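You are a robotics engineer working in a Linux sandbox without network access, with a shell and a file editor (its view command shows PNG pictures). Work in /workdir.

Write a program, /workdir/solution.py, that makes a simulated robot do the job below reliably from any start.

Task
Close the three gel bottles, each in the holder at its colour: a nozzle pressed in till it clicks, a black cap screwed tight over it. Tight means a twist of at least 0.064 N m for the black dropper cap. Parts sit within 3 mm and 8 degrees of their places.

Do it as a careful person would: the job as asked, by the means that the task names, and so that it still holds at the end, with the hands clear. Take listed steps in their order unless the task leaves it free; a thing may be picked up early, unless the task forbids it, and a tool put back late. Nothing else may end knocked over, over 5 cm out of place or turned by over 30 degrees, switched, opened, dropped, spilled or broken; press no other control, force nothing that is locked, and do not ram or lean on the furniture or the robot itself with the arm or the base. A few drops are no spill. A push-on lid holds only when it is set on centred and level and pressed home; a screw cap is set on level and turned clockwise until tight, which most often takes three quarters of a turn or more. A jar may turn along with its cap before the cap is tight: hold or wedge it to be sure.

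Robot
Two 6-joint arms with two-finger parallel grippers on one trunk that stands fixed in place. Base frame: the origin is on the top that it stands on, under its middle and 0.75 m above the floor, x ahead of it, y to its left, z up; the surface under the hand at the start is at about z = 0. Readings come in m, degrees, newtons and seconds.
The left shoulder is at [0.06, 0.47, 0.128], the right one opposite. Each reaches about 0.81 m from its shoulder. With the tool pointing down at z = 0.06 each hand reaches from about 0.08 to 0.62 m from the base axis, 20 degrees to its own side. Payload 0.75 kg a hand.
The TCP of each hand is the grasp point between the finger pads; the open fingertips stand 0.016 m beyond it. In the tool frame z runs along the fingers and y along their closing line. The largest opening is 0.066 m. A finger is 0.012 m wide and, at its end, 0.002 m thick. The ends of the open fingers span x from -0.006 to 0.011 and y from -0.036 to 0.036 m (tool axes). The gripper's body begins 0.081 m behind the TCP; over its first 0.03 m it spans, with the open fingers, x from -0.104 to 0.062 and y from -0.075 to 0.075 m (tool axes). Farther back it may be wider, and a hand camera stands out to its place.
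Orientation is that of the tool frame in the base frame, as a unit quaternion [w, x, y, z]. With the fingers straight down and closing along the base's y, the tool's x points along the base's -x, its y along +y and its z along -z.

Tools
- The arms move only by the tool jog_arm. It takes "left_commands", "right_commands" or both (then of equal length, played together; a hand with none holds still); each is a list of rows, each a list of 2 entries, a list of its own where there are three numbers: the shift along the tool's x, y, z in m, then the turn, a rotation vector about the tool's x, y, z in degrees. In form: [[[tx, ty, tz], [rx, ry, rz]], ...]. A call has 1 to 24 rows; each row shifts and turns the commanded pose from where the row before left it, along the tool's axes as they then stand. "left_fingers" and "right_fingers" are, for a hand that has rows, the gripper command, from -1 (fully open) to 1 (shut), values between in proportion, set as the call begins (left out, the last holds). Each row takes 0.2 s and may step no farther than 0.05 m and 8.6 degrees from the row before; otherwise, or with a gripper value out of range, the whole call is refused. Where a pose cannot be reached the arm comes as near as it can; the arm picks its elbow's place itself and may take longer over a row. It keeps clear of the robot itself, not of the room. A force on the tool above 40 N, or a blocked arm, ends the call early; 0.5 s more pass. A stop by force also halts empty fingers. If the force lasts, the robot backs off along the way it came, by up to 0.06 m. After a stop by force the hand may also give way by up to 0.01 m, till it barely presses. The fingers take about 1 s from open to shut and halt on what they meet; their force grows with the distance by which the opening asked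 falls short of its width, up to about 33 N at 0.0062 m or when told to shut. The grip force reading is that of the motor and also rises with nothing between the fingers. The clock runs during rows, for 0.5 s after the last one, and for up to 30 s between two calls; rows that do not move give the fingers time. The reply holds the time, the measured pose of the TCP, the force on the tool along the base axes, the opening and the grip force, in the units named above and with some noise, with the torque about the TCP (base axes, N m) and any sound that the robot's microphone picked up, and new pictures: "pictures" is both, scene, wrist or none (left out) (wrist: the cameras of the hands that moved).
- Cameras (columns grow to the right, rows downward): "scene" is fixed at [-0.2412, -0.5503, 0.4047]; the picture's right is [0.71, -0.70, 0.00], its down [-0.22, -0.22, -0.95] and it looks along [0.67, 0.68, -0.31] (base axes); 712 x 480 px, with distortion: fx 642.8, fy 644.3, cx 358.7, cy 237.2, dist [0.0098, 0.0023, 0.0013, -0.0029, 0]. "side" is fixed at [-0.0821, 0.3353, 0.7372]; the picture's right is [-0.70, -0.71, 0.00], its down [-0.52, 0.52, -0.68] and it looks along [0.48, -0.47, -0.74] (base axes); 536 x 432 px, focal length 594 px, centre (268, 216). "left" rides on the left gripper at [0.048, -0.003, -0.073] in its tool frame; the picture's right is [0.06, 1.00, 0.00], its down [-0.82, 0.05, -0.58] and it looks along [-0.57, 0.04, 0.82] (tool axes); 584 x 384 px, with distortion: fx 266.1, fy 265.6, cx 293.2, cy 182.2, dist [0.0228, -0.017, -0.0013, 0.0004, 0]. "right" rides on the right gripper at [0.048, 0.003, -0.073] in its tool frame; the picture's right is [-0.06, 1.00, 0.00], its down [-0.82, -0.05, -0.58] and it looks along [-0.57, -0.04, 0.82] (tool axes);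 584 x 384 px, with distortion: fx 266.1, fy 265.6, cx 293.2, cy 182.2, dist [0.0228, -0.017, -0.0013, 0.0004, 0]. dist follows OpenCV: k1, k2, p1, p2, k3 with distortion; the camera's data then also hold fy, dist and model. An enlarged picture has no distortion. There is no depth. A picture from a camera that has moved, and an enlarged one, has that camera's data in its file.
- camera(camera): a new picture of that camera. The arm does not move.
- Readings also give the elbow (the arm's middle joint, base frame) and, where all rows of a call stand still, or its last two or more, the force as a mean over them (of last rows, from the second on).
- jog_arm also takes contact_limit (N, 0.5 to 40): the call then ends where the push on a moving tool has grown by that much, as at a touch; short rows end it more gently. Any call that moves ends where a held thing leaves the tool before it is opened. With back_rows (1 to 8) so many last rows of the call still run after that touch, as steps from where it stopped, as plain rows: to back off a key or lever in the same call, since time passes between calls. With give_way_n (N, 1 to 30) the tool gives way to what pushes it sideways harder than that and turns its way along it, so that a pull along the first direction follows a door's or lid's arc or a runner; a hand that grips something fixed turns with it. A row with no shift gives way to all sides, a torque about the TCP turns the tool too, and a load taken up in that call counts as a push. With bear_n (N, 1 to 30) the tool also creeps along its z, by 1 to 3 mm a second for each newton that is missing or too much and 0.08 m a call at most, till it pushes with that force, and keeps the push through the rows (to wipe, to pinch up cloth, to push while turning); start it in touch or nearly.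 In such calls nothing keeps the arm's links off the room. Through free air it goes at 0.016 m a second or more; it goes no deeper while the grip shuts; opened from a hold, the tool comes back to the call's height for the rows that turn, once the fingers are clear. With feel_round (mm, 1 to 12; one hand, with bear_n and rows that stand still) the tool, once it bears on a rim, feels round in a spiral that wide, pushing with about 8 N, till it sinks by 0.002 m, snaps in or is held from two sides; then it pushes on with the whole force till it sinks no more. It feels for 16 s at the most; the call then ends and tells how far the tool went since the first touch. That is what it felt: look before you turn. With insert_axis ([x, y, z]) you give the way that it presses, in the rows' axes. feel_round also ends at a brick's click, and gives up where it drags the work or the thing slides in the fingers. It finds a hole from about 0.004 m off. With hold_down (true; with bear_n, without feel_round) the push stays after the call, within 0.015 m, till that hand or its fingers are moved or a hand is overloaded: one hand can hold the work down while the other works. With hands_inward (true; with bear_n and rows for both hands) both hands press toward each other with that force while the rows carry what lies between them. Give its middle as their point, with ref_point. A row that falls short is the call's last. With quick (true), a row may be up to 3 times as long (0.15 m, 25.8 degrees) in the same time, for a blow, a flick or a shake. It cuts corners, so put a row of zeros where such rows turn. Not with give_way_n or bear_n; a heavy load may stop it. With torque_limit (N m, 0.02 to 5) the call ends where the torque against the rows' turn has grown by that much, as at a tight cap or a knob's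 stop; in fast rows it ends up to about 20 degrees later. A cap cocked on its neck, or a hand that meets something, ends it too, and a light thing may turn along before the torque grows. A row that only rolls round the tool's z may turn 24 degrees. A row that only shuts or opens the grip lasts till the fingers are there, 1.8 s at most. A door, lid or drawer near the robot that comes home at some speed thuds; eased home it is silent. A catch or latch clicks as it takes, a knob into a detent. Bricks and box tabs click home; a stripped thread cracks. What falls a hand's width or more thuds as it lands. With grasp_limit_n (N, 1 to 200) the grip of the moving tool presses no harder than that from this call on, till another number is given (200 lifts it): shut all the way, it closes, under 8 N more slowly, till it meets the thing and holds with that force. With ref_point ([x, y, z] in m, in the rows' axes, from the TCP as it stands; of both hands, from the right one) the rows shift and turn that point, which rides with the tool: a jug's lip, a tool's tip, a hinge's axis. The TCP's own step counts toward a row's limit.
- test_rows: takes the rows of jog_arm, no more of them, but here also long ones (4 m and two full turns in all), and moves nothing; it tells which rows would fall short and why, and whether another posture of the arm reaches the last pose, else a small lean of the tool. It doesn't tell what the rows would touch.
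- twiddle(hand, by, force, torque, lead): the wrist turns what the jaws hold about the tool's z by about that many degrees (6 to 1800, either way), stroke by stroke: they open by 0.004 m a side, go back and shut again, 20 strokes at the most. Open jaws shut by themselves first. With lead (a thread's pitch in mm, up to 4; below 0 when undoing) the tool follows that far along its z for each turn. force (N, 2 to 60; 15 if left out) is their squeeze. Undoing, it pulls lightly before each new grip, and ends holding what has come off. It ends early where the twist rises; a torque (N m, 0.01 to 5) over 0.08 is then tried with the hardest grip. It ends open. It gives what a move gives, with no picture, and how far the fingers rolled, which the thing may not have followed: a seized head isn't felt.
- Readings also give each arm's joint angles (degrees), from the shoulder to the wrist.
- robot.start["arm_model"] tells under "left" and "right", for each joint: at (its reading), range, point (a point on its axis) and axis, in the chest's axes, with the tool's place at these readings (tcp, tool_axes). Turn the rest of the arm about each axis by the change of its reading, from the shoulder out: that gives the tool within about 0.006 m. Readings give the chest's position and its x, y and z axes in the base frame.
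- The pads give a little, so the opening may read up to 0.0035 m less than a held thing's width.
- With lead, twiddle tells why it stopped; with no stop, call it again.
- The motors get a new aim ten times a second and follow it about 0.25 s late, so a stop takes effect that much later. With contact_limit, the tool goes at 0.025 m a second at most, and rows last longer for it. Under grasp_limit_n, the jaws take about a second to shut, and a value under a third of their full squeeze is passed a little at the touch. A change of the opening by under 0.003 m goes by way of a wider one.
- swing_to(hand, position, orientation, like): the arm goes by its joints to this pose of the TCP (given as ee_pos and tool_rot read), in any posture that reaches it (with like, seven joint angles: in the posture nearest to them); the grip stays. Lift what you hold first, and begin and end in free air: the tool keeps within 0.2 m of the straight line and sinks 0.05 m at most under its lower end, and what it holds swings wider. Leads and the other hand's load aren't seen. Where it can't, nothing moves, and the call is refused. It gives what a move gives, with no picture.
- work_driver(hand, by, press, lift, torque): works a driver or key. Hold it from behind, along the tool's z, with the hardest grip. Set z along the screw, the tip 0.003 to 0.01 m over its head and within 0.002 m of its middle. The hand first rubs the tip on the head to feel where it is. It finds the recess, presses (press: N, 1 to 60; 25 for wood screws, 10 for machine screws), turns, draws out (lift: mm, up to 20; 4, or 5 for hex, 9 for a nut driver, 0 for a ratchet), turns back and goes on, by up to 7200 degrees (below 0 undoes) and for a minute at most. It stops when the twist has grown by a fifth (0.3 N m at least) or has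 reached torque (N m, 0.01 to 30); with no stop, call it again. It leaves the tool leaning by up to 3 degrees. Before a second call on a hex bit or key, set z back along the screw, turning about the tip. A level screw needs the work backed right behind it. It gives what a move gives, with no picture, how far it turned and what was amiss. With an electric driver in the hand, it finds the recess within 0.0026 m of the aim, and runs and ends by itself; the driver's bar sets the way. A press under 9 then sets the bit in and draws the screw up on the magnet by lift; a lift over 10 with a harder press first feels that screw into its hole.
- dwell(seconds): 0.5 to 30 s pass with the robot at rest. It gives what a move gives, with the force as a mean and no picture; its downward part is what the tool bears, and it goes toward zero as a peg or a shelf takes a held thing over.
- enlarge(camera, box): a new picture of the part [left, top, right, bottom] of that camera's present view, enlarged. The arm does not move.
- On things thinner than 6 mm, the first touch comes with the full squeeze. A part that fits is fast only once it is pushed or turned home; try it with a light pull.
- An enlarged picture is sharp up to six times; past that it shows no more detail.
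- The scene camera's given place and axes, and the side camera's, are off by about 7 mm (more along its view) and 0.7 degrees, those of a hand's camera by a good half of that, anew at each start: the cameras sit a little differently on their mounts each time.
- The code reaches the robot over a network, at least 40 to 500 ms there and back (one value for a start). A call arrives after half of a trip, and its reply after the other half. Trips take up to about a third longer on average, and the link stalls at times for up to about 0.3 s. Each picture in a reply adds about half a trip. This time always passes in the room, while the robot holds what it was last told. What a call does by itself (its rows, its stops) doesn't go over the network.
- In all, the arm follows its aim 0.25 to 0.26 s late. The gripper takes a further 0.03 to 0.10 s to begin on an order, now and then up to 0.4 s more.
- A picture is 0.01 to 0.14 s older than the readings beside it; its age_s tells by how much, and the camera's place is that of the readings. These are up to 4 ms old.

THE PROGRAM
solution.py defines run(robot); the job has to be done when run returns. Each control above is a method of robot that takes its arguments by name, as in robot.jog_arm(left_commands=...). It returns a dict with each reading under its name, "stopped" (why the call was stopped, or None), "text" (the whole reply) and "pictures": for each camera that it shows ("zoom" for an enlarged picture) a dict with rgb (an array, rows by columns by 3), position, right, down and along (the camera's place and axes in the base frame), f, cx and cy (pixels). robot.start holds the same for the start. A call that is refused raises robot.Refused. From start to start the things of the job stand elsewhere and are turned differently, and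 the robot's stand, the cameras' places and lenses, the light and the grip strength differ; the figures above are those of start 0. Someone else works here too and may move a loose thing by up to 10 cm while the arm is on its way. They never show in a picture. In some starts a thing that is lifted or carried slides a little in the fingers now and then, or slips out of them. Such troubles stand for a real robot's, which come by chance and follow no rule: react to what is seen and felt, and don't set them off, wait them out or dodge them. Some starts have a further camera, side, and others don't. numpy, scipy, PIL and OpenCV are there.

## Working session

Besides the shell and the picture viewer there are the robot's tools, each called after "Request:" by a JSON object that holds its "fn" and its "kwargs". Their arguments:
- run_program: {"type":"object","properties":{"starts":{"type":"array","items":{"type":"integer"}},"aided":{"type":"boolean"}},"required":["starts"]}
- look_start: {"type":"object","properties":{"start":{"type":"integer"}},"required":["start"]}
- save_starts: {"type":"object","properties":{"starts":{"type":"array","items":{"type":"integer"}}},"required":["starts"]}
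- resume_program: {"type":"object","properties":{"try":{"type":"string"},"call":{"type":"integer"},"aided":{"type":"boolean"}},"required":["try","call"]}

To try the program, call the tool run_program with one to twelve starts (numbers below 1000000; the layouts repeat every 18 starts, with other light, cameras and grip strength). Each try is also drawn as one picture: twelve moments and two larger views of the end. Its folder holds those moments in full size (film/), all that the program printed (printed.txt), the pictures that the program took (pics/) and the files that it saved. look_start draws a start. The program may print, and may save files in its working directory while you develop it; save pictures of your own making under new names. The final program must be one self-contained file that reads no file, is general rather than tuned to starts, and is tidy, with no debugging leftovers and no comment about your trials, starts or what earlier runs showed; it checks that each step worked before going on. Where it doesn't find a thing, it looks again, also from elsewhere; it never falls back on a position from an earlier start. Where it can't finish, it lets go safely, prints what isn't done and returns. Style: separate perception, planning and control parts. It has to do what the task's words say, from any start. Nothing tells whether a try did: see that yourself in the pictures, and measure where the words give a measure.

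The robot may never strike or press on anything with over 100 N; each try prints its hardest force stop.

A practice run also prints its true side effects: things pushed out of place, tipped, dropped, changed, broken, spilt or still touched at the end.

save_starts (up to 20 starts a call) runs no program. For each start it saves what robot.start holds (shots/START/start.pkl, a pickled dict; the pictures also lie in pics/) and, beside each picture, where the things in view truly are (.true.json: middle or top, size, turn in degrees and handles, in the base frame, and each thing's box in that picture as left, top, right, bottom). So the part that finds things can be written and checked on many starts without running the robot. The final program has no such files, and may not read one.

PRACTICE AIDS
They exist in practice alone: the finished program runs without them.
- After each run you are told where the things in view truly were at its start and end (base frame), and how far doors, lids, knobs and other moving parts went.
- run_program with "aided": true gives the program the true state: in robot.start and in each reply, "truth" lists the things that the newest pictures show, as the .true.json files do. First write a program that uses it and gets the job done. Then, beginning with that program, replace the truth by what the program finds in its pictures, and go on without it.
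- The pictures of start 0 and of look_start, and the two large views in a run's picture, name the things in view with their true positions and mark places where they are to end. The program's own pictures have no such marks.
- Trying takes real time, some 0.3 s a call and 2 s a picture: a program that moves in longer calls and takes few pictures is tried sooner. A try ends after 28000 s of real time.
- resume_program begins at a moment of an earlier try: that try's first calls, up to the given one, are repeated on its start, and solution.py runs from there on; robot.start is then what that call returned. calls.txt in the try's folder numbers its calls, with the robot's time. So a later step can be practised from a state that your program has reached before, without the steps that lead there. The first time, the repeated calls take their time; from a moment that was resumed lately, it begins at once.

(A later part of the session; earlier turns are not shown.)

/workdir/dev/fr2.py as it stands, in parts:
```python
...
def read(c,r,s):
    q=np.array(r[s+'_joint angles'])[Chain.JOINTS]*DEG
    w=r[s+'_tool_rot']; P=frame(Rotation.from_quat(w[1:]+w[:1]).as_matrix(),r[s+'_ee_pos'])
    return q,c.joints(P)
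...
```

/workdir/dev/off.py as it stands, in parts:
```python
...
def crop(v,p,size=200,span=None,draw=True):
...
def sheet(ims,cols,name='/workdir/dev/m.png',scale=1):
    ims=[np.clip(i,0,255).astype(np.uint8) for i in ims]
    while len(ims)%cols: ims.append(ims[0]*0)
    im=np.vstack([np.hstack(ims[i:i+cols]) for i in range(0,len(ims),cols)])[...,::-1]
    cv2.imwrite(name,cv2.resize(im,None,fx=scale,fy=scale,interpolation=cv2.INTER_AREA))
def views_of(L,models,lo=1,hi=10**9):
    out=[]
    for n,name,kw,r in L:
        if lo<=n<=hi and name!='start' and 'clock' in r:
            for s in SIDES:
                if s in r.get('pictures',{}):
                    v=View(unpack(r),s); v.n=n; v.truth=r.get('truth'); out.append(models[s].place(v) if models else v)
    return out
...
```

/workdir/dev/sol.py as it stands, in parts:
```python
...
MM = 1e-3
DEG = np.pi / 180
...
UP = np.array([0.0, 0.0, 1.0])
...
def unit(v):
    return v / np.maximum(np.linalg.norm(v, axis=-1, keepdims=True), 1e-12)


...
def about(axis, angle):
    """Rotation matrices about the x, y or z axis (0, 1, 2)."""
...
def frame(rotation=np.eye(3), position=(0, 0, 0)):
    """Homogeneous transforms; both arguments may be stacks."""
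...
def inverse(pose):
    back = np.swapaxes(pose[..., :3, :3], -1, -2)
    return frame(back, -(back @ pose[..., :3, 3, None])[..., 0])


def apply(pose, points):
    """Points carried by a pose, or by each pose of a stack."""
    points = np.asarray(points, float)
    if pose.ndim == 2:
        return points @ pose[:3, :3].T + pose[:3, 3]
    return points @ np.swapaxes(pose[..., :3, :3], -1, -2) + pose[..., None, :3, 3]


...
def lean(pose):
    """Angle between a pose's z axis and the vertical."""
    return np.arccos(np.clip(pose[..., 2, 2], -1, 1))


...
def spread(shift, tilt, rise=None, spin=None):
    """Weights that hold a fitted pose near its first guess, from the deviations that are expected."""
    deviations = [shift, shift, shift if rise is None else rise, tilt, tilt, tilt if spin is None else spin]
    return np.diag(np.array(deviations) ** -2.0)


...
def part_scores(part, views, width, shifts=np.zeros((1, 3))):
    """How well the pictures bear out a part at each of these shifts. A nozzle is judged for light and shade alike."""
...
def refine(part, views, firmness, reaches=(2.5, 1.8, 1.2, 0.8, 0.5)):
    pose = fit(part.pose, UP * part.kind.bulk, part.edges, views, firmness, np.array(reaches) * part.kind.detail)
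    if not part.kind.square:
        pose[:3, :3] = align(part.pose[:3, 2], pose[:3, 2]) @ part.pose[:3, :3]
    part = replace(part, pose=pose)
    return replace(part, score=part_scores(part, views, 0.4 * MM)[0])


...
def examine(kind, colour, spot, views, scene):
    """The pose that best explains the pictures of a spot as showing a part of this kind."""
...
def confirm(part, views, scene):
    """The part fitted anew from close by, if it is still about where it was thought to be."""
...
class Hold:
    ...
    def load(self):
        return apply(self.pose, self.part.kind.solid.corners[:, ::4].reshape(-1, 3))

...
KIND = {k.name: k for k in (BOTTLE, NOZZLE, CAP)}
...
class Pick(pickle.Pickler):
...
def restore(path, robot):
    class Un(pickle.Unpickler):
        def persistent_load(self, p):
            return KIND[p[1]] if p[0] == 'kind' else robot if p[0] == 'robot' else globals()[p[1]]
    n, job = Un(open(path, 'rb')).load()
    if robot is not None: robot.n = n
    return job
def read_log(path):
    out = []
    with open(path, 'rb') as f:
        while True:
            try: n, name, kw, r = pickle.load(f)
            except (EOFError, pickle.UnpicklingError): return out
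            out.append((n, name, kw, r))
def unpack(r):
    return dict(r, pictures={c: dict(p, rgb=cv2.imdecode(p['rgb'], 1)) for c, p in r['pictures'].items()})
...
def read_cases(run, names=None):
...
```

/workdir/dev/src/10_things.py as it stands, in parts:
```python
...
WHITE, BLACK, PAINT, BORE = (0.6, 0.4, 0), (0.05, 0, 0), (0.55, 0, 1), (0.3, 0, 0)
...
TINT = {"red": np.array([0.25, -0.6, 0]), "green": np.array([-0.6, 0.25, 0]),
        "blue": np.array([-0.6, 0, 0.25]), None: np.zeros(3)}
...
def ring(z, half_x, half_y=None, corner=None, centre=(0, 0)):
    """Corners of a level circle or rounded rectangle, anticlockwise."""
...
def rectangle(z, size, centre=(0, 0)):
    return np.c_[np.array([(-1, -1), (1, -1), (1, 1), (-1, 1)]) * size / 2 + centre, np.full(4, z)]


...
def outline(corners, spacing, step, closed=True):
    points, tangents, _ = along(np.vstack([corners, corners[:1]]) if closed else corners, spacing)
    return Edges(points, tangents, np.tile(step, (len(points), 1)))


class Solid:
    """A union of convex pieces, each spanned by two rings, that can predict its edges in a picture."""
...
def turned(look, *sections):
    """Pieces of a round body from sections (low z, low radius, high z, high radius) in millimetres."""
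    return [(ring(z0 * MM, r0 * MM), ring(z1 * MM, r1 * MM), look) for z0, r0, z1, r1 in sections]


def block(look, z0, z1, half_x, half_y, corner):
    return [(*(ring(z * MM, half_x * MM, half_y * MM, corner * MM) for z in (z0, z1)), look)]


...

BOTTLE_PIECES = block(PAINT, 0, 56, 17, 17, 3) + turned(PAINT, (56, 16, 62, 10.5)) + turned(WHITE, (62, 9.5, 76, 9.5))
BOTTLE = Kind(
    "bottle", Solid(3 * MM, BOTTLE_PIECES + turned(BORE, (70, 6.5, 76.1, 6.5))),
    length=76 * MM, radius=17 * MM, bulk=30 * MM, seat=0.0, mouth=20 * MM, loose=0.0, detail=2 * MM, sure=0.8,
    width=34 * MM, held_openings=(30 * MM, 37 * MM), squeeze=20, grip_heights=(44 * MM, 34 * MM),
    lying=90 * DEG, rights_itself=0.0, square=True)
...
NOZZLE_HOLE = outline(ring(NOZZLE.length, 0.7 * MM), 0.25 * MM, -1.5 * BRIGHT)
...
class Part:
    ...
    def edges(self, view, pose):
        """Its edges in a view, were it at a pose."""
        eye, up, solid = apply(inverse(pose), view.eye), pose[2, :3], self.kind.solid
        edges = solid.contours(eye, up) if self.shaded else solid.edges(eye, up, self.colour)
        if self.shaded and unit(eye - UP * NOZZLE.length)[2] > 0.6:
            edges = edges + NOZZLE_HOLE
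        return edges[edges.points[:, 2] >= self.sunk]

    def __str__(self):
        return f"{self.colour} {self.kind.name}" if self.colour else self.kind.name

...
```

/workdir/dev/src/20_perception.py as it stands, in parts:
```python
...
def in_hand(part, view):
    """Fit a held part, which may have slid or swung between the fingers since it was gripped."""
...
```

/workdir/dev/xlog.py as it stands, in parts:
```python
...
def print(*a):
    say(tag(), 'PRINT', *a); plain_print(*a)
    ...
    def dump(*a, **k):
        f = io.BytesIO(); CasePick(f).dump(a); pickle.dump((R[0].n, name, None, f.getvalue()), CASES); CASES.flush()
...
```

```bash
cd /workdir && cat > dev/t.py <<'E'
from off import *
C=pickle.load(open('dev/hand.pkl','rb'))
for c in C: c[5].image=c[5].image[:300].copy(); c[5].clear=c[5].clear[:300].copy()
pickle.dump(C,open('dev/hand.pkl','wb'))
for run,n,k,col,pose,view,tc,tilt in C:
    view.image=view.image.astype(np.float32); part=Part(KIND[k],col,pose); out=in_hand(part,view); B=inverse(view.tool); mid=UP*part.kind.length/2
    prior,fitd,true=apply(B@pose,mid)*1000,apply(B@out.pose,mid)*1000,apply(B,tc)*1000
    view.image=None
    if abs(true-prior)[2]>2.2 or abs(true-fitd)[2]>2 or out.score<.7 or abs(fitd-prior).max()>2.5:
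        print(run,n,k,'true-prior',(true-prior).round(1),'fit-prior',(fitd-prior).round(1),'tilt true/prior/fit',tilt,(lean(pose)/DEG).round(),(lean(out.pose)/DEG).round(),round(out.score,2))
E
OMP_NUM_THREADS=1 python3 dev/t.py
```

```text
017_start720 117 bottle true-prior [ 0.6 -3.6  0.1] fit-prior [ 0.1 -0.   0.3] tilt true/prior/fit 1 0.0 0.0 0.66
017_start720 146 bottle true-prior [ 0.7 -2.8 -0.4] fit-prior [0.5 0.1 0.3] tilt true/prior/fit 1 0.0 0.0 0.68
017_start720 176 bottle true-prior [ 0.4 -3.4  0.3] fit-prior [ 0.4  0.  -0. ] tilt true/prior/fit 0 0.0 0.0 0.65
017_start720 345 bottle true-prior [ 1.4 -2.7 -0.4] fit-prior [0.4 0.1 0.1] tilt true/prior/fit 1 1.0 0.0 0.65
017_start720 378 bottle true-prior [ 0.7 -3.4 -0. ] fit-prior [ 0.2 -0.   0.3] tilt true/prior/fit 0 0.0 0.0 0.65
017_start720 438 bottle true-prior [2.5 3.5 5.7] fit-prior [0.7 0.2 5. ] tilt true/prior/fit 2 0.0 1.0 0.71
017_start720 500 bottle true-prior [1.9 3.6 0.8] fit-prior [ 0.6 -0.  -0.1] tilt true/prior/fit 1 1.0 1.0 0.67
017_start720 612 nozzle true-prior [1.4 4.2 3. ] fit-prior [ 1.2 -0.2  0.2] tilt true/prior/fit 98 101.0 98.0 0.73
017_start720 615 nozzle true-prior [-0.2 -3.7  3.6] fit-prior [-0.3 -0.1 -0. ] tilt true/prior/fit 1 0.0 0.0 0.79
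017_start720 1065 cap true-prior [ 2.4 -1.7 -3.9] fit-prior [ 0.5 -1.2 -2.9] tilt true/prior/fit 90 93.0 93.0 0.71
017_start720 1089 cap true-prior [ 0.4 -2.6  2.4] fit-prior [ 0.3  0.3 -0.3] tilt true/prior/fit 1 0.0 0.0 0.81
017_start723 113 bottle true-prior [2.2 2.  0.4] fit-prior [-0.2 -0.2  0.4] tilt true/prior/fit 1 1.0 1.0 0.62
017_start723 240 nozzle true-prior [-1.9 -1.3 -1.9] fit-prior [0.1 0.2 0.8] tilt true/prior/fit 98 101.0 100.0 0.61
017_start723 243 nozzle true-prior [ 4.5  2.1 -4. ] fit-prior [ 0.6 -0.1  0.9] tilt true/prior/fit 7 8.0 10.0 0.75
017_start723 645 cap true-prior [ 0.6 -3.5 -2.2] fit-prior [-0.6 -0.2 -2.9] tilt true/prior/fit 90 95.0 88.0 0.85
017_start723 648 cap true-prior [2.  0.9 3.9] fit-prior [ 0.8 -0.4  0.6] tilt true/prior/fit 2 0.0 1.0 0.88
017_start727 56 bottle true-prior [ 1.2 -3.   0.1] fit-prior [-0.4 -0.1  1.3] tilt true/prior/fit 1 0.0 1.0 0.68
017_start727 139 bottle true-prior [ 0.6 -2.4  2.9] fit-prior [-1.1 -0.1  1.1] tilt true/prior/fit 2 1.0 4.0 0.79
017_start727 263 nozzle true-prior [2.9 0.1 1. ] fit-prior [ 0.3 -0.1  0.1] tilt true/prior/fit 101 102.0 100.0 0.62
017_start727 308 nozzle true-prior [ 3.  -1.6 -0.9] fit-prior [ 0.3  0.1 -0.9] tilt true/prior/fit 1 0.0 1.0 0.69
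017_start727 492 cap true-prior [0.2 2.8 1.8] fit-prior [-2.  -0.1  3.5] tilt true/prior/fit 3 0.0 3.0 0.72
017_start730 52 bottle true-prior [ 0.6 -1.7  0.6] fit-prior [-1.  -0.1  0.8] tilt true/prior/fit 0 0.0 1.0 0.67
017_start730 54 bottle true-prior [ 2.8 -3.1  3.3] fit-prior [ 0.7 -0.2  1.4] tilt true/prior/fit 1 0.0 1.0 0.79
017_start730 118 bottle true-prior [ 4.   1.8 10.7] fit-prior [ 0.1 -0.4  8.7] tilt true/prior/fit 1 0.0 0.0 0.74
017_start730 206 nozzle true-prior [ 0.6 -3.9  4.1] fit-prior [-2.  -0.3  3.2] tilt true/prior/fit 4 0.0 1.0 0.83
017_start730 393 cap true-prior [0.9 2.7 0.5] fit-prior [ 0.3  0.1 -2.3] tilt true/prior/fit 0 1.0 1.0 0.89
017_start730 558 cap true-prior [ 0.8  2.2 -1.2] fit-prior [ 0.4 -0.3 -3.3] tilt true/prior/fit 89 95.0 87.0 0.88
017_start730 561 cap true-prior [ 1.4 -1.   3.7] fit-prior [ 0.5  0.6 -0.4] tilt true/prior/fit 2 0.0 0.0 0.88
019_start901 147 bottle true-prior [2.6 1.4 0.7] fit-prior [ 0.6 -0.   0.4] tilt true/prior/fit 0 0.0 0.0 0.65
019_start901 605 cap true-prior [ 1.5  1.4 -1. ] fit-prior [-0.5 -0.2  1.7] tilt true/prior/fit 0 1.0 1.0 0.83
019_start902 98 bottle true-prior [ 5.5  3.2 -4.7] fit-prior [-0.1  0.2  4. ] tilt true/prior/fit 2 0.0 6.0 0.65
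019_start902 147 bottle true-prior [ 4.   6.  -1.2] fit-prior [-1.3 -0.1  1.4] tilt true/prior/fit 2 1.0 5.0 0.81
019_start902 225 nozzle true-prior [-2.7  7.3  0.4] fit-prior [ 0.2  0.2 -1.7] tilt true/prior/fit 0 0.0 1.0 0.8
019_start902 258 nozzle true-prior [-5.6  4.4  1. ] fit-prior [ 0.  -0.1 -1.9] tilt true/prior/fit 1 1.0 1.0 0.85
019_start902 510 cap true-prior [-4.4 -6.6  1.6] fit-prior [ 0.1  0.4 -0.7] tilt true/prior/fit 0 1.0 1.0 0.88
019_start904 55 bottle true-prior [ 5.1  0.5 -0.4] fit-prior [-0.7 -0.2  1.2] tilt true/prior/fit 0 0.0 0.0 0.67
019_start904 83 bottle true-prior [ 4.7  2.3 -0.6] fit-prior [-0.4  0.2  0.8] tilt true/prior/fit 0 0.0 0.0 0.69
019_start904 195 nozzle true-prior [-2.   5.   3.2] fit-prior [-0.8 -0.1  0.8] tilt true/prior/fit 76 78.0 77.0 0.75
019_start904 275 nozzle true-prior [7.  3.9 5.3] fit-prior [ 4.2 -0.   4.7] tilt true/prior/fit 101 102.0 103.0 0.7
019_start904 297 nozzle true-prior [-1.9  4.3  1.2] fit-prior [-0.6 -0.4 -1. ] tilt true/prior/fit 1 0.0 1.0 0.79
019_start904 645 cap true-prior [-5.6 -2.2  0.3] fit-prior [-0.  -0.6 -1.8] tilt true/prior/fit 0 0.0 1.0 0.9
019_start904 647 cap true-prior [-2.1 -4.1  2.3] fit-prior [ 0.9 -0.1  0. ] tilt true/prior/fit 1 0.0 0.0 0.9
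019_start905 107 bottle true-prior [ 1.2 -3.1  1. ] fit-prior [-1.7 -0.   1.2] tilt true/prior/fit 0 1.0 1.0 0.63
019_start905 582 cap true-prior [1.5 0.9 2.5] fit-prior [ 0.8 -0.5 -1.2] tilt true/prior/fit 90 89.0 87.0 0.9
019_start905 585 cap true-prior [0.3 0.1 4.1] fit-prior [ 0.5 -0.3  0.6] tilt true/prior/fit 3 0.0 1.0 0.84
019_start906 184 bottle true-prior [1.5 0.7 7.3] fit-prior [-0.5 -0.3  4.6] tilt true/prior/fit 2 1.0 2.0 0.66
019_start906 244 bottle true-prior [ 3.7 -1.3 -0.3] fit-prior [ 1.1 -0.1  2.9] tilt true/prior/fit 88 89.0 88.0 0.93
019_start906 272 bottle true-prior [ 0.5 -2.7  0.2] fit-prior [0.2 0.7 0.1] tilt true/prior/fit 0 0.0 0.0 0.65
019_start906 395 cap true-prior [-2.3 -3.2  2.1] fit-prior [ 0.7 -0.1 -0.8] tilt true/prior/fit 0 0.0 1.0 0.75
019_start906 547 cap true-prior [-2.3 -2.9  3.8] fit-prior [0.6 0.3 1.1] tilt true/prior/fit 1 0.0 1.0 0.85
019_start906 708 cap true-prior [-4.2 -2.1  1.8] fit-prior [-0.9  0.5 -0.5] tilt true/prior/fit 0 0.0 1.0 0.9
019_start908 84 bottle true-prior [ 6.3 -2.7  2.5] fit-prior [1.9 0.3 2.1] tilt true/prior/fit 1 0.0 3.0 0.73
019_start908 725 cap true-prior [2.5 3.4 2.3] fit-prior [-0.3 -0.1 -0.4] tilt true/prior/fit 1 0.0 0.0 0.9
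019_start909 83 bottle true-prior [-0.7 -1.6  3.4] fit-prior [-0.3 -0.2  3.9] tilt true/prior/fit 0 0.0 0.0 0.84
019_start909 538 nozzle true-prior [ 2.6  0.6 -0.4] fit-prior [-0.5  0.2 -0.2] tilt true/prior/fit 3 0.0 0.0 0.68
019_start909 564 cap true-prior [ 0.2 -2.5  0.5] fit-prior [ 2.8 -0.9 -5.7] tilt true/prior/fit 0 0.0 2.0 0.86
019_start909 566 cap true-prior [0.3 1.2 5.9] fit-prior [-0.1  0.4  0.2] tilt true/prior/fit 3 0.0 0.0 0.86
019_start909 584 cap true-prior [2.1 2.3 2.4] fit-prior [ 0.4  0.4 -0.5] tilt true/prior/fit 0 0.0 1.0 0.89
019_start912 54 bottle true-prior [0.4 7.3 3.7] fit-prior [0.1 0.5 3.8] tilt true/prior/fit 0 0.0 0.0 0.66
019_start912 89 bottle true-prior [0.6 6.9 0.4] fit-prior [0.1 0.2 0.4] tilt true/prior/fit 0 0.0 0.0 0.65
019_start912 522 nozzle true-prior [-2.3 -8.2  0.2] fit-prior [ 0.5 -0.4 -2.1] tilt true/prior/fit 0 0.0 0.0 0.91
019_start912 524 nozzle true-prior [-0.8 -8.5  2. ] fit-prior [ 0.6 -0.5 -0.6] tilt true/prior/fit 0 0.0 1.0 0.85
019_start912 546 cap true-prior [-2.2 -8.5  0.5] fit-prior [ 0.4 -0.3 -1.5] tilt true/prior/fit 0 0.0 1.0 0.89
019_start912 548 cap true-prior [-1.4 -8.6  2.6] fit-prior [ 0.3 -0.4 -0.5] tilt true/prior/fit 1 0.0 3.0 0.83
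019_start912 713 cap true-prior [-3.7 -6.9  0.1] fit-prior [ 0.5 -0.5 -1.9] tilt true/prior/fit 0 0.0 1.0 0.9
019_start912 733 cap true-prior [-3.7  6.7 -0. ] fit-prior [-0.1  0.4 -2.5] tilt true/prior/fit 0 0.0 1.0 0.89
019_start913 529 nozzle true-prior [-2.9  3.2 -0.1] fit-prior [-2.4  0.1  4. ] tilt true/prior/fit 2 0.0 1.0 0.72
019_start913 531 nozzle true-prior [ 1.9  3.5 -2.6] fit-prior [-0.8  0.2  2.7] tilt true/prior/fit 2 0.0 1.0 0.67
019_start913 589 cap true-prior [-3.  -3.1  2.2] fit-prior [-1.  -0.3  1.2] tilt true/prior/fit 1 0.0 2.0 0.83
019_start913 759 cap true-prior [-3.4 -3.1  2.5] fit-prior [-0.1 -0.8 -0.1] tilt true/prior/fit 1 0.0 1.0 0.89
019_start914 88 bottle true-prior [5.  1.6 3.6] fit-prior [-0.1  0.   5.2] tilt true/prior/fit 1 0.0 1.0 0.76
019_start914 117 bottle true-prior [-0.7 -4.7 -0.2] fit-prior [-0.9  0.3  0.7] tilt true/prior/fit 0 0.0 0.0 0.65
019_start914 138 bottle true-prior [4.8 0.6 2.6] fit-prior [ 0.6 -0.3  3.1] tilt true/prior/fit 1 0.0 1.0 0.64
019_start914 192 nozzle true-prior [ 4.7 -0.7  0.5] fit-prior [-2.6 -0.2 -2.6] tilt true/prior/fit 0 0.0 1.0 0.54
019_start914 194 nozzle true-prior [5.  2.7 1.2] fit-prior [ 3.  -0.4  1.7] tilt true/prior/fit 1 0.0 0.0 0.89
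019_start914 406 cap true-prior [2.8 3.7 2.5] fit-prior [0.9 0.1 0.6] tilt true/prior/fit 1 0.0 1.0 0.89
019_start914 555 cap true-prior [3.8 2.9 1.4] fit-prior [ 1.3 -0.4 -1. ] tilt true/prior/fit 0 0.0 1.0 0.89
019_start915 107 bottle true-prior [-0.  -5.  -0.1] fit-prior [-1.3 -0.1  0.7] tilt true/prior/fit 0 0.0 1.0 0.65
019_start915 109 bottle true-prior [ 1.7 -6.3 -0.5] fit-prior [-0.3 -0.   0.2] tilt true/prior/fit 1 0.0 0.0 0.69
019_start915 573 cap true-prior [-2.3 11.3  3.3] fit-prior [-2.4  0.3  2. ] tilt true/prior/fit 90 98.0 94.0 0.77
019_start915 576 cap true-prior [ 3.1 -5.3  1.3] fit-prior [ 1.1 -0.9 -3.1] tilt true/prior/fit 3 0.0 1.0 0.91
019_start916 83 bottle true-prior [ 2.9 -1.2 -1.3] fit-prior [ 0.5  0.2 -0.9] tilt true/prior/fit 1 0.0 1.0 0.7
019_start916 188 nozzle true-prior [-0.8  1.6  1.1] fit-prior [-1.7 -0.   3.7] tilt true/prior/fit 4 0.0 2.0 0.68
019_start916 219 nozzle true-prior [-2.6  0.7  1.9] fit-prior [-0.2 -0.2 -1.6] tilt true/prior/fit 0 1.0 2.0 0.9
019_start916 221 nozzle true-prior [-1.1  0.4  4.5] fit-prior [ 0.1 -0.1  1.3] tilt true/prior/fit 2 0.0 2.0 0.9
019_start916 441 cap true-prior [ 0.3  1.3 -0. ] fit-prior [ 1.6 -0.4 -2.3] tilt true/prior/fit 0 0.0 5.0 0.71
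019_start916 443 cap true-prior [-4.5  0.1  6. ] fit-prior [ 0.3 -0.3  0.5] tilt true/prior/fit 6 0.0 1.0 0.73
019_start916 575 cap true-prior [-0.7  0.1  0.5] fit-prior [ 0.7  0.2 -1.9] tilt true/prior/fit 0 1.0 1.0 0.89
019_start916 577 cap true-prior [-1.6  0.5  2.3] fit-prior [-0.1 -0.4  0.8] tilt true/prior/fit 1 0.0 0.0 0.89
019_start916 608 cap true-prior [-2.  -0.1  2.3] fit-prior [-0.3 -0.1  0.3] tilt true/prior/fit 0 0.0 1.0 0.89
019_start916 641 cap true-prior [-1.  -0.3  0.6] fit-prior [-0.1 -0.1 -1.8] tilt true/prior/fit 0 0.0 1.0 0.89
019_start916 703 cap true-prior [-1.5  0.6  2.1] fit-prior [ 0.4 -0.3  0. ] tilt true/prior/fit 1 0.0 1.0 0.85
019_start916 732 cap true-prior [-1.2  0.4  0.6] fit-prior [ 0.2 -0.2 -1.5] tilt true/prior/fit 0 0.0 1.0 0.9
019_start916 734 cap true-prior [-1.8  0.1  2.3] fit-prior [ 0.2 -0.2  0.3] tilt true/prior/fit 1 0.0 1.0 0.9
019_start916 765 cap true-prior [-1.8  0.4  2.8] fit-prior [-0.2 -0.3  0.7] tilt true/prior/fit 1 1.0 1.0 0.86
```

```bash
cd /workdir && python3 - <<'E'
import json,glob
for s in (9,12):
    T=json.load(open(sorted(glob.glob(f'shots/{s}/pics/*scene.true.json'))[0]))
    T=T['things'] if isinstance(T,dict) and 'things' in T else T
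    for t in T: print(s,t)
E
ls runs; ls dev
```

```text
9 {'name': 'bottle holder', 'centre': [0.226, 0.009, 0.022], 'size': [0.192, 0.064, 0.026], 'yaw': 27.0, 'tilt': 0, 'foot_top_z': [0.009, 0.035], 'box': [385, 291, 481, 387]}
9 {'name': 'green gel bottle', 'centre': [0.324, 0.241, 0.047], 'size': [0.034, 0.034, 0.076], 'yaw': 171.0, 'tilt': 0, 'foot_top_z': [0.009, 0.085], 'box': [381, 219, 407, 266]}
9 {'name': 'red gel bottle', 'centre': [0.07, 0.147, 0.022], 'size': [0.034, 0.034, 0.076], 'yaw': -85.0, 'tilt': 90, 'foot_top_z': [-0.002, 0.046], 'box': [264, 301, 320, 338]}
9 {'name': 'blue gel bottle', 'centre': [0.267, 0.267, 0.047], 'size': [0.034, 0.034, 0.076], 'yaw': -89.0, 'tilt': 0, 'foot_top_z': [0.009, 0.085], 'box': [345, 221, 371, 268]}
9 {'name': 'dropper nozzle', 'centre': [0.377, 0.134, 0.025], 'size': [0.018, 0.018, 0.032], 'yaw': 35.0, 'tilt': 0, 'foot_top_z': [0.009, 0.041], 'box': [452, 260, 462, 279]}
9 {'name': 'dropper nozzle', 'centre': [0.366, 0.055, 0.025], 'size': [0.018, 0.018, 0.032], 'yaw': 152.0, 'tilt': 0, 'foot_top_z': [0.009, 0.041], 'box': [480, 281, 492, 300]}
9 {'name': 'dropper nozzle', 'centre': [0.368, -0.008, 0.025], 'size': [0.018, 0.018, 0.032], 'yaw': 65.0, 'tilt': 0, 'foot_top_z': [0.009, 0.041], 'box': [510, 299, 522, 319]}
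9 {'name': 'black dropper cap', 'centre': [0.075, -0.051, 0.022], 'size': [0.026, 0.025, 0.043], 'yaw': -14.0, 'tilt': 0, 'foot_top_z': [0.0, 0.043], 'box': [360, 379, 382, 418]}
9 {'name': 'black dropper cap', 'centre': [0.265, -0.143, 0.031], 'size': [0.026, 0.025, 0.043], 'yaw': -89.0, 'tilt': 0, 'foot_top_z': [0.009, 0.052], 'box': [526, 359, 551, 397]}
9 {'name': 'black dropper cap', 'centre': [0.298, -0.097, 0.031], 'size': [0.026, 0.025, 0.043], 'yaw': -122.0, 'tilt': 0, 'foot_top_z': [0.009, 0.052], 'box': [518, 333, 541, 369]}
9 {'name': 'leaflet', 'centre': [0.517, 0.117, 0.133], 'size': [0.42, 0.193, 0.265], 'yaw': -92.0, 'tilt': 0, 'foot_top_z': [0.0, 0.265], 'box': [409, 89, 669, 339]}
9 {'name': 'grey project board', 'centre': [0.261, 0.062, 0.011], 'size': [0.5, 0.26, 0.021], 'yaw': -89.0, 'tilt': 0, 'foot_top_z': [0.0, 0.021], 'box': [279, 243, 630, 461]}
12 {'name': 'bottle holder', 'centre': [0.256, 0.049, 0.022], 'size': [0.192, 0.064, 0.026], 'yaw': 85.0, 'tilt': 0, 'foot_top_z': [0.009, 0.035], 'box': [273, 306, 406, 377]}
12 {'name': 'green gel bottle', 'centre': [0.404, 0.155, 0.047], 'size': [0.034, 0.034, 0.076], 'yaw': -43.0, 'tilt': 0, 'foot_top_z': [0.009, 0.085], 'box': [201, 289, 229, 347]}
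12 {'name': 'red gel bottle', 'centre': [0.189, 0.22, 0.047], 'size': [0.034, 0.034, 0.076], 'yaw': 15.0, 'tilt': 0, 'foot_top_z': [0.009, 0.085], 'box': [263, 348, 304, 422]}
12 {'name': 'blue gel bottle', 'centre': [0.31, 0.314, 0.022], 'size': [0.034, 0.034, 0.076], 'yaw': -178.0, 'tilt': 90, 'foot_top_z': [-0.002, 0.046], 'box': [171, 370, 189, 388]}
12 {'name': 'dropper nozzle', 'centre': [0.339, 0.072, 0.025], 'size': [0.018, 0.018, 0.032], 'yaw': -167.0, 'tilt': 0, 'foot_top_z': [0.009, 0.041], 'box': [284, 315, 296, 337]}
12 {'name': 'dropper nozzle', 'centre': [0.406, 0.025, 0.025], 'size': [0.018, 0.018, 0.032], 'yaw': 153.0, 'tilt': 0, 'foot_top_z': [0.009, 0.041], 'box': [277, 295, 289, 315]}
12 {'name': 'dropper nozzle', 'centre': [0.348, -0.078, 0.025], 'size': [0.018, 0.018, 0.032], 'yaw': 72.0, 'tilt': 0, 'foot_top_z': [0.009, 0.041], 'box': [349, 286, 360, 306]}
12 {'name': 'black dropper cap', 'centre': [0.214, -0.165, 0.031], 'size': [0.026, 0.025, 0.043], 'yaw': -78.0, 'tilt': 0, 'foot_top_z': [0.009, 0.052], 'box': [444, 284, 461, 314]}
12 {'name': 'black dropper cap', 'centre': [0.324, -0.21, 0.031], 'size': [0.026, 0.025, 0.043], 'yaw': 4.0, 'tilt': 0, 'foot_top_z': [0.009, 0.052], 'box': [407, 263, 421, 290]}
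12 {'name': 'black dropper cap', 'centre': [0.375, -0.124, 0.031], 'size': [0.026, 0.025, 0.043], 'yaw': -47.0, 'tilt': 0, 'foot_top_z': [0.009, 0.052], 'box': [352, 269, 368, 297]}
12 {'name': 'grey project board', 'centre': [0.293, 0.02, 0.011], 'size': [0.5, 0.26, 0.021], 'yaw': -88.0, 'tilt': 0, 'foot_top_z': [0.0, 0.021], 'box': [171, 272, 496, 449]}
12 {'name': 'leaflet', 'centre': [0.549, 0.014, 0.133], 'size': [0.42, 0.193, 0.265], 'yaw': -90.0, 'tilt': 0, 'foot_top_z': [0.0, 0.265], 'box': [81, 130, 354, 347]}
002_start0
004_start0
004_start17
004_start4
005_start6
006_start108
006_start109
006_start110
006_start111
006_start112
006_start113
006_start114
006_start115
006_start116
006_start117
006_start118
006_start119
007_start120
007_start121
007_start122
007_start123
007_start124
007_start125
008_start216
008_start227
008_start230
009_start227
010_start227
010_start233
011_start216
011_start227
011_start230
011_start233
012_start216
012_start227
012_start230
012_start233
013_start227
014_start227
015_start361
015_start363
015_start367
015_start370
015_start371
015_start374
016_start367
016_start370
016_start371
017_start720
017_start723
017_start727
017_start730
017_start731
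017_start734
019_start901
019_start902
019_start904
019_start905
019_start906
019_start908
019_start909
019_start912
019_start913
019_start914
019_start915
019_start916
__pycache__
an1.pkl
an1.py
an1.txt
an2.py
an3.py
an4.py
build.py
cal1.pkl
cal1.py
draw.py
fing1.pkl
fing1.py
fing2.pkl
fing2.py
fk1.py
fr1.py
fr2.npy
fr2.py
geo1.py
geo2.py
geo3.py
geo4.py
hand.pkl
harness.py
lay.py
lay2.py
lib0.py
m.png
m2.png
mont.py
mont2.py
o.py
o1.txt
o2.txt
off.py
parts_0.pkl
parts_1.pkl
parts_10.pkl
parts_11.pkl
parts_12.pkl
parts_13.pkl
parts_14.pkl
parts_15.pkl
parts_16.pkl
parts_2.pkl
parts_3.pkl
parts_4.pkl
parts_5.pkl
parts_6.pkl
parts_7.pkl
parts_8.pkl
parts_9.pkl
rect1.py
rect2.py
replay.py
s0.txt
s1.txt
scene0.png
scene1.png
scene2.png
sol.py
src
src_v1
src_v2
src_v3
surveys.py
sv
t.py
t2.py
t_cal.pkl
t_cal.py
t_exp.py
t_hand.py
t_lag.py
t_noz.py
t_parts.py
t_plan.py
t_route.py
t_slack.py
vis0.py
x1.py
x2.py
x3.py
x4.py
x5.py
x6.py
xc.py
xlog.py
zoomchk.py
```

```bash
cd /workdir && cp solution.py dev/solution_019.py && cat dev/zoomchk.py | head -30; ls runs/002_start0/pics | head -40; ls pics | head
```

```text
import cv2,json,numpy as np
def load(n):
    return cv2.imread(f'runs/002_start0/pics/{n}.png').astype(np.float32),json.load(open(f'runs/002_start0/pics/{n}.json'))
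import pickle
st=pickle.load(open('shots/0/start.pkl','rb'))
for z,b in (('002_zoom','scene'),('003_zoom','scene'),('006_zoom','scene'),('010_zoom','right'),('007_zoom','left')):
    zi,zj=load(z); p=st['pictures'][b]; bi=p['rgb'][:,:,::-1].astype(np.float32)
    h,w=zi.shape[:2]; u,v=np.meshgrid(np.arange(w),np.arange(h))
    Rz=np.array([zj[k] for k in('right','down','along')]); Rb=np.array([p[k] for k in('right','down','along')])
    X=np.stack([(u+.5-zj['cx'])/zj['f'],(v+.5-zj['cy'])/zj['f'],np.ones_like(u)],-1).reshape(-1,3)
    if b=='left': X=((X@Rz)*0.25+np.array(zj['position'])-p['position'])@Rb.T
    K=np.array([[p['f'],0,p['cx']],[0,p['fy'],p['cy']],[0,0,1]])
    uv=cv2.projectPoints(X,np.zeros(3),np.zeros(3),K,p['dist'])[0].reshape(h,w,2).astype(np.float32)
    r=cv2.remap(bi,uv[...,0],uv[...,1],cv2.INTER_CUBIC)
    k=zj['f']/p['f']
    g1=cv2.GaussianBlur(zi.mean(2),(0,0),k*0.8); g2=r.mean(2)
    W=np.eye(2,3,dtype=np.float32); cc,W=cv2.findTransformECC(g1,g2,W,cv2.MOTION_TRANSLATION)
    print(z,round(cc,3),W[:,2]/k, zi.mean((0,1)),r.mean((0,1)))
000_left.json
000_left.png
000_right.json
000_right.png
000_scene.json
000_scene.png
000_side.json
000_side.png
001_zoom.json
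001_zoom.png
002_zoom.json
002_zoom.png
003_zoom.json
003_zoom.png
004_zoom.json
004_zoom.png
005_zoom.json
005_zoom.png
006_zoom.json
006_zoom.png
007_zoom.json
007_zoom.png
008_zoom.json
008_zoom.png
009_zoom.json
009_zoom.png
010_zoom.json
010_zoom.png
```

```bash
cd /workdir && cat > dev/t.py <<'E'
from off import *
ims=[]
for run,lo,hi in (('runs/019_start909',100,135),('runs/019_start912',100,130)):
    L=read_log(run+'/log.pkl'); job=restore(sorted(glob.glob(run+'/ck_*'))[0],None)
    print(os.popen(f"grep -m3 closer {run}/log.txt").read())
    n=int(os.popen(f"grep -m1 closer {run}/log.txt").read().split()[0])
    V=views_of(L,job.models,n-6,n)
    for v in V:
        t=[t for t in v.truth if 'gel bottle' in t['name'] and t['tilt']>50][0]
        p=Part(BOTTLE,t['name'].split()[0],frame(position=np.array(t['centre'])-UP*.03))
        v.image=np.float32(unpack([r for m,_,_,r in L if m==v.n][0])['pictures'][v.side]['rgb'])
        ims.append(crop(v,p,450,0.055,False))
sheet(ims,3)
E
OMP_NUM_THREADS=1 python3 dev/t.py
```

```text
 115    302 closer [ 0.4 -2.1  1.8  8.9 -0.3 -0.6] red bottle [ 77. 146.  23.] lean 89 sc 0.69
 152    416 closer [-0.1 -0.2  0.   0.1 -0.1 -0.2] red bottle [ 77. 146.  23.] lean 89 sc 0.69
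 188    524 closer [ 0.  -0.4 -0.7 -0.2  0.7 -0.4] red bottle [ 77. 146.  23.] lean 89 sc 0.72

 114    269 closer [   1.7  -57.1   -1.7 -108.9   -7.7  139. ] blue bottle [301. 309.  21.] lean 88 sc 0.61
 150    368 closer [ 0.4  0.1  1.7 -0.8 -5.   0.1] blue bottle [301. 309.  22.] lean 89 sc 0.73
 187    463 closer [-0.1 -0.3  0.3  0.2 -0.6  0.1] blue bottle [301. 308.  22.] lean 88 sc 0.70
```

View /workdir/dev/m.png

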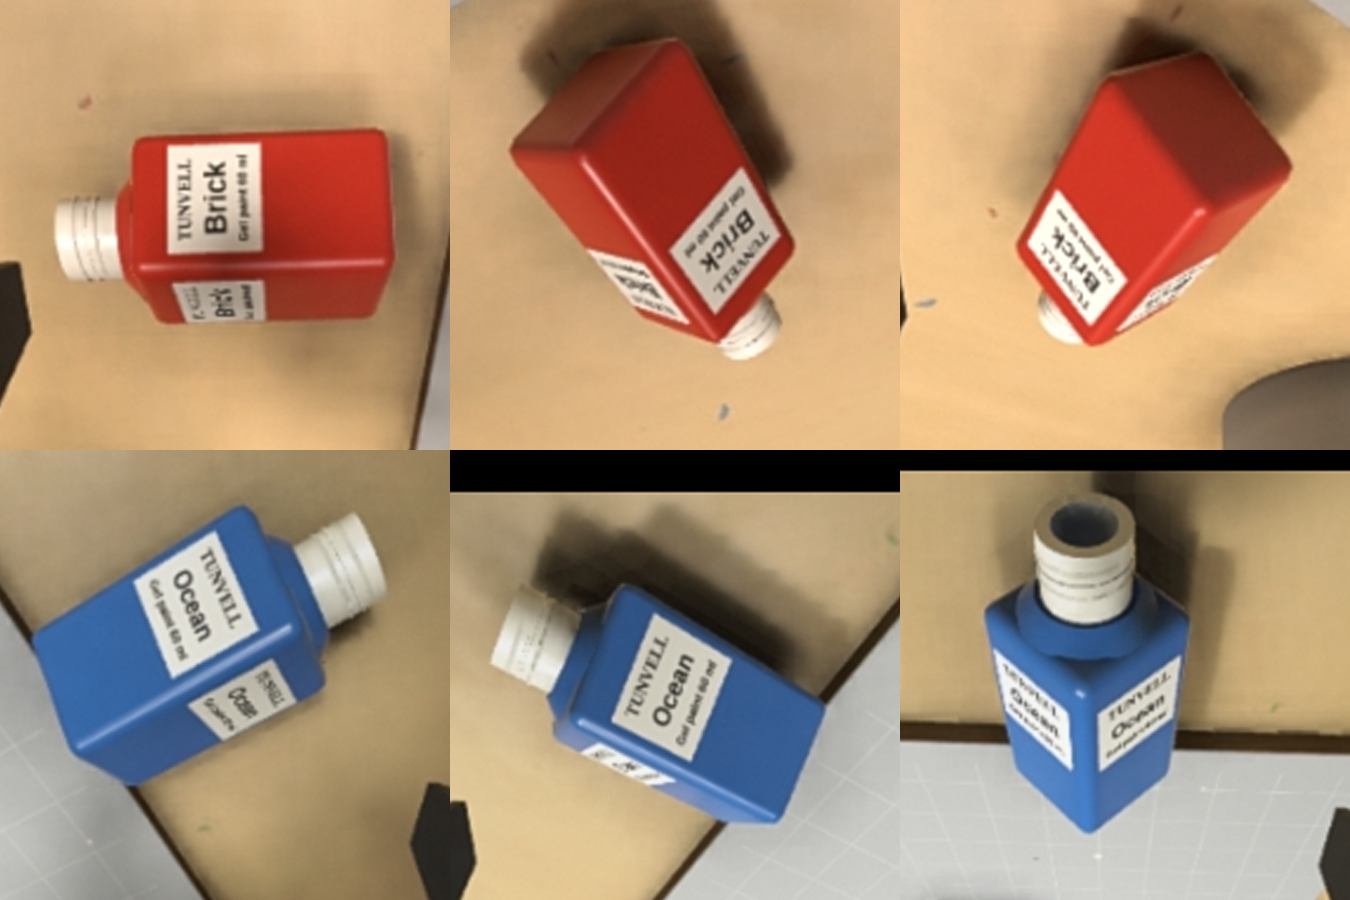

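```bash
cd /workdir && cp -r dev/src dev/src_v4 && python3 - <<'E'
import re
p='dev/src/10_things.py'; s=open(p).read()
s=s.replace('''def block(look, z0, z1, half_x, half_y, corner):
    return [(*(ring(z * MM, half_x * MM, half_y * MM, corner * MM) for z in (z0, z1)), look)]
''','''def squared(look, *levels):
    """Pieces of a body with a rounded square section from levels (z, half width, corner radius) in millimetres."""
    rings = [ring(z * MM, half * MM, half * MM, corner * MM) for z, half, corner in levels]
    return [(low, high, look) for low, high in zip(rings, rings[1:])]
''')
s=s.replace('''BOTTLE_PIECES = block(PAINT, 0, 56, 17, 17, 3) + turned(PAINT, (56, 16, 62, 10.5)) + turned(WHITE, (62, 9.5, 76, 9.5))
''','''BOTTLE_PIECES = (squared(PAINT, (0, 15, 1), (2, 17, 3), (54, 17, 3), (56, 15, 1))
                 + turned(PAINT, (56, 16, 62, 10.5)) + turned(WHITE, (62, 9.5, 76, 9.5)))
LABEL = apply(frame(about(0, np.pi / 2)), rectangle(17 * MM, (26 * MM, 21 * MM), (0, 39 * MM)))
''')
s=s.replace('''            edges = edges + NOZZLE_HOLE
''','''            edges = edges + NOZZLE_HOLE
        for label in LABEL @ about(2, np.arange(4) * np.pi / 2) if self.kind.square else []:
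            if unit(eye - label.mean(0)) @ unit(label.mean(0) * (1, 1, 0)) > 0.3:
                edges = edges + outline(label, 4 * MM, -TINT[self.colour])
''')
open(p,'w').write(s)
E
python3 dev/build.py && cat > dev/t_geo.py <<'E'
from off import *
import sol
if not os.path.exists('dev/geo_b.pkl'):
    cases=[]
    for run in ('runs/019_start909','runs/019_start912','runs/019_start913','runs/019_start906','runs/019_start908'):
        L=read_log(run+'/log.pkl'); job=restore(sorted(glob.glob(run+'/ck_*'))[0],None)
        n=int(os.popen(f"grep -m1 'closer.*bottle' {run}/log.txt").read().split()[0])
        V=views_of(L,job.models,n-7,n)[-3:]
        t=[t for t in V[0].truth if 'gel bottle' in t['name'] and t['tilt']>50][0]
        p=examine(BOTTLE,t['name'].split()[0],np.array(t['centre']),V,job.scene); print(run,p.score,apply(p.pose,UP*.038),t['centre'])
        cases+=[(p,v) for v in V]
    for run in ('runs/019_start901','runs/019_start905','runs/019_start914'):
        for n,name,a,T in read_cases(run,['confirm']):
            if a[0].kind is BOTTLE: cases.append((confirm(*a),a[1][0]))
    with open('dev/geo_b.pkl','wb') as f: Pick(f).dump((0,cases))
cases=restore('dev/geo_b.pkl',None)
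def build(P):
    r,c,z1,s0,s1,zs,n,lw,l0,l1,ct=P
    pieces=squared(PAINT,(0,17-c,max(r-c,.3)),(c,17,r),(z1-ct,17,r),(z1,17-ct,max(r-ct,.3)))+turned(PAINT,(z1,s0,zs,s1))+turned(WHITE,(zs,n,76,n))
    BOTTLE.solid=Solid(3*MM,pieces+turned(BORE,(70,6.5,76.1,6.5)))
    sol.LABEL=apply(frame(about(0,np.pi/2)),rectangle(17*MM,(lw*MM,(l1-l0)*MM),(0,(l0+l1)/2*MM)))
def refit():
    for p,v in cases:
        q=refine(p,[v],spread(1*MM,2*DEG),(1,.7,.5)); p.pose=q.pose
def score(P):
    build(P); return np.mean([part_scores(p,[v],.3*MM)[0] for p,v in cases])
P=np.array([3,2,56,16,10.5,62,9.5,26,28.5,49.5,2.])
for it in range(4):
    build(P); refit(); best=score(P)
    for i in range(len(P)):
        for d in np.array([1,-1,.4,-.4]):
            while True:
                Q=P.copy(); Q[i]+=d
                if Q[i]<.2: break
                s=score(Q)
                if s>best+1e-4: P,best=Q,s
                else: break
    print(it,P,round(best,3),flush=True)
build(P); refit(); print([round(part_scores(p,[v],.4*MM)[0],2) for p,v in cases])
sheet([crop(v,p,330,.055) for p,v in cases[:20]],5,scale=.9)
E
OMP_NUM_THREADS=1 python3 dev/t_geo.py
```

```text
runs/019_start909 0.41708636778344865 [0.07 0.15 0.02] [0.07, 0.147, 0.022]
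runs/019_start912 0.7716751232774366 [0.3  0.32 0.02] [0.309, 0.315, 0.022]
runs/019_start913 0.7485627307920677 [ 0.24 -0.02  0.03] [0.241, -0.013, 0.028]
runs/019_start906 0.852139713727065 [0.11 0.07 0.02] [0.117, 0.072, 0.017]
runs/019_start908 0.6753663002229641 [0.48 0.17 0.03] [0.474, 0.173, 0.033]
0 [ 3.6  1.  56.6 16.   9.5 62.   9.5 26.  28.5 49.5  2. ] 0.742
1 [ 4.   0.6 56.6 16.   9.5 61.6  9.5 26.  28.5 49.5  2. ] 0.719
2 [ 3.6  2.  56.2 15.6  9.5 61.2  9.5 26.  27.9 49.1  2. ] 0.713
3 [ 3.6  2.  56.2 15.2  9.5 61.2  9.5 25.4 27.9 49.1  2. ] 0.759
[np.float64(0.64), np.float64(0.73), np.float64(0.83), np.float64(0.75), np.float64(0.71), np.float64(0.84), np.float64(0.53), np.float64(0.48), np.float64(0.87), np.float64(0.93), np.float64(0.85), np.float64(0.79), np.float64(0.71), np.float64(0.54), np.float64(0.7), np.float64(0.95), np.float64(0.91), np.float64(0.84), np.float64(0.84), np.float64(0.93), np.float64(0.94), np.float64(0.81), np.float64(0.95), np.float64(0.82), np.float64(0.69), np.float64(0.9)]
```

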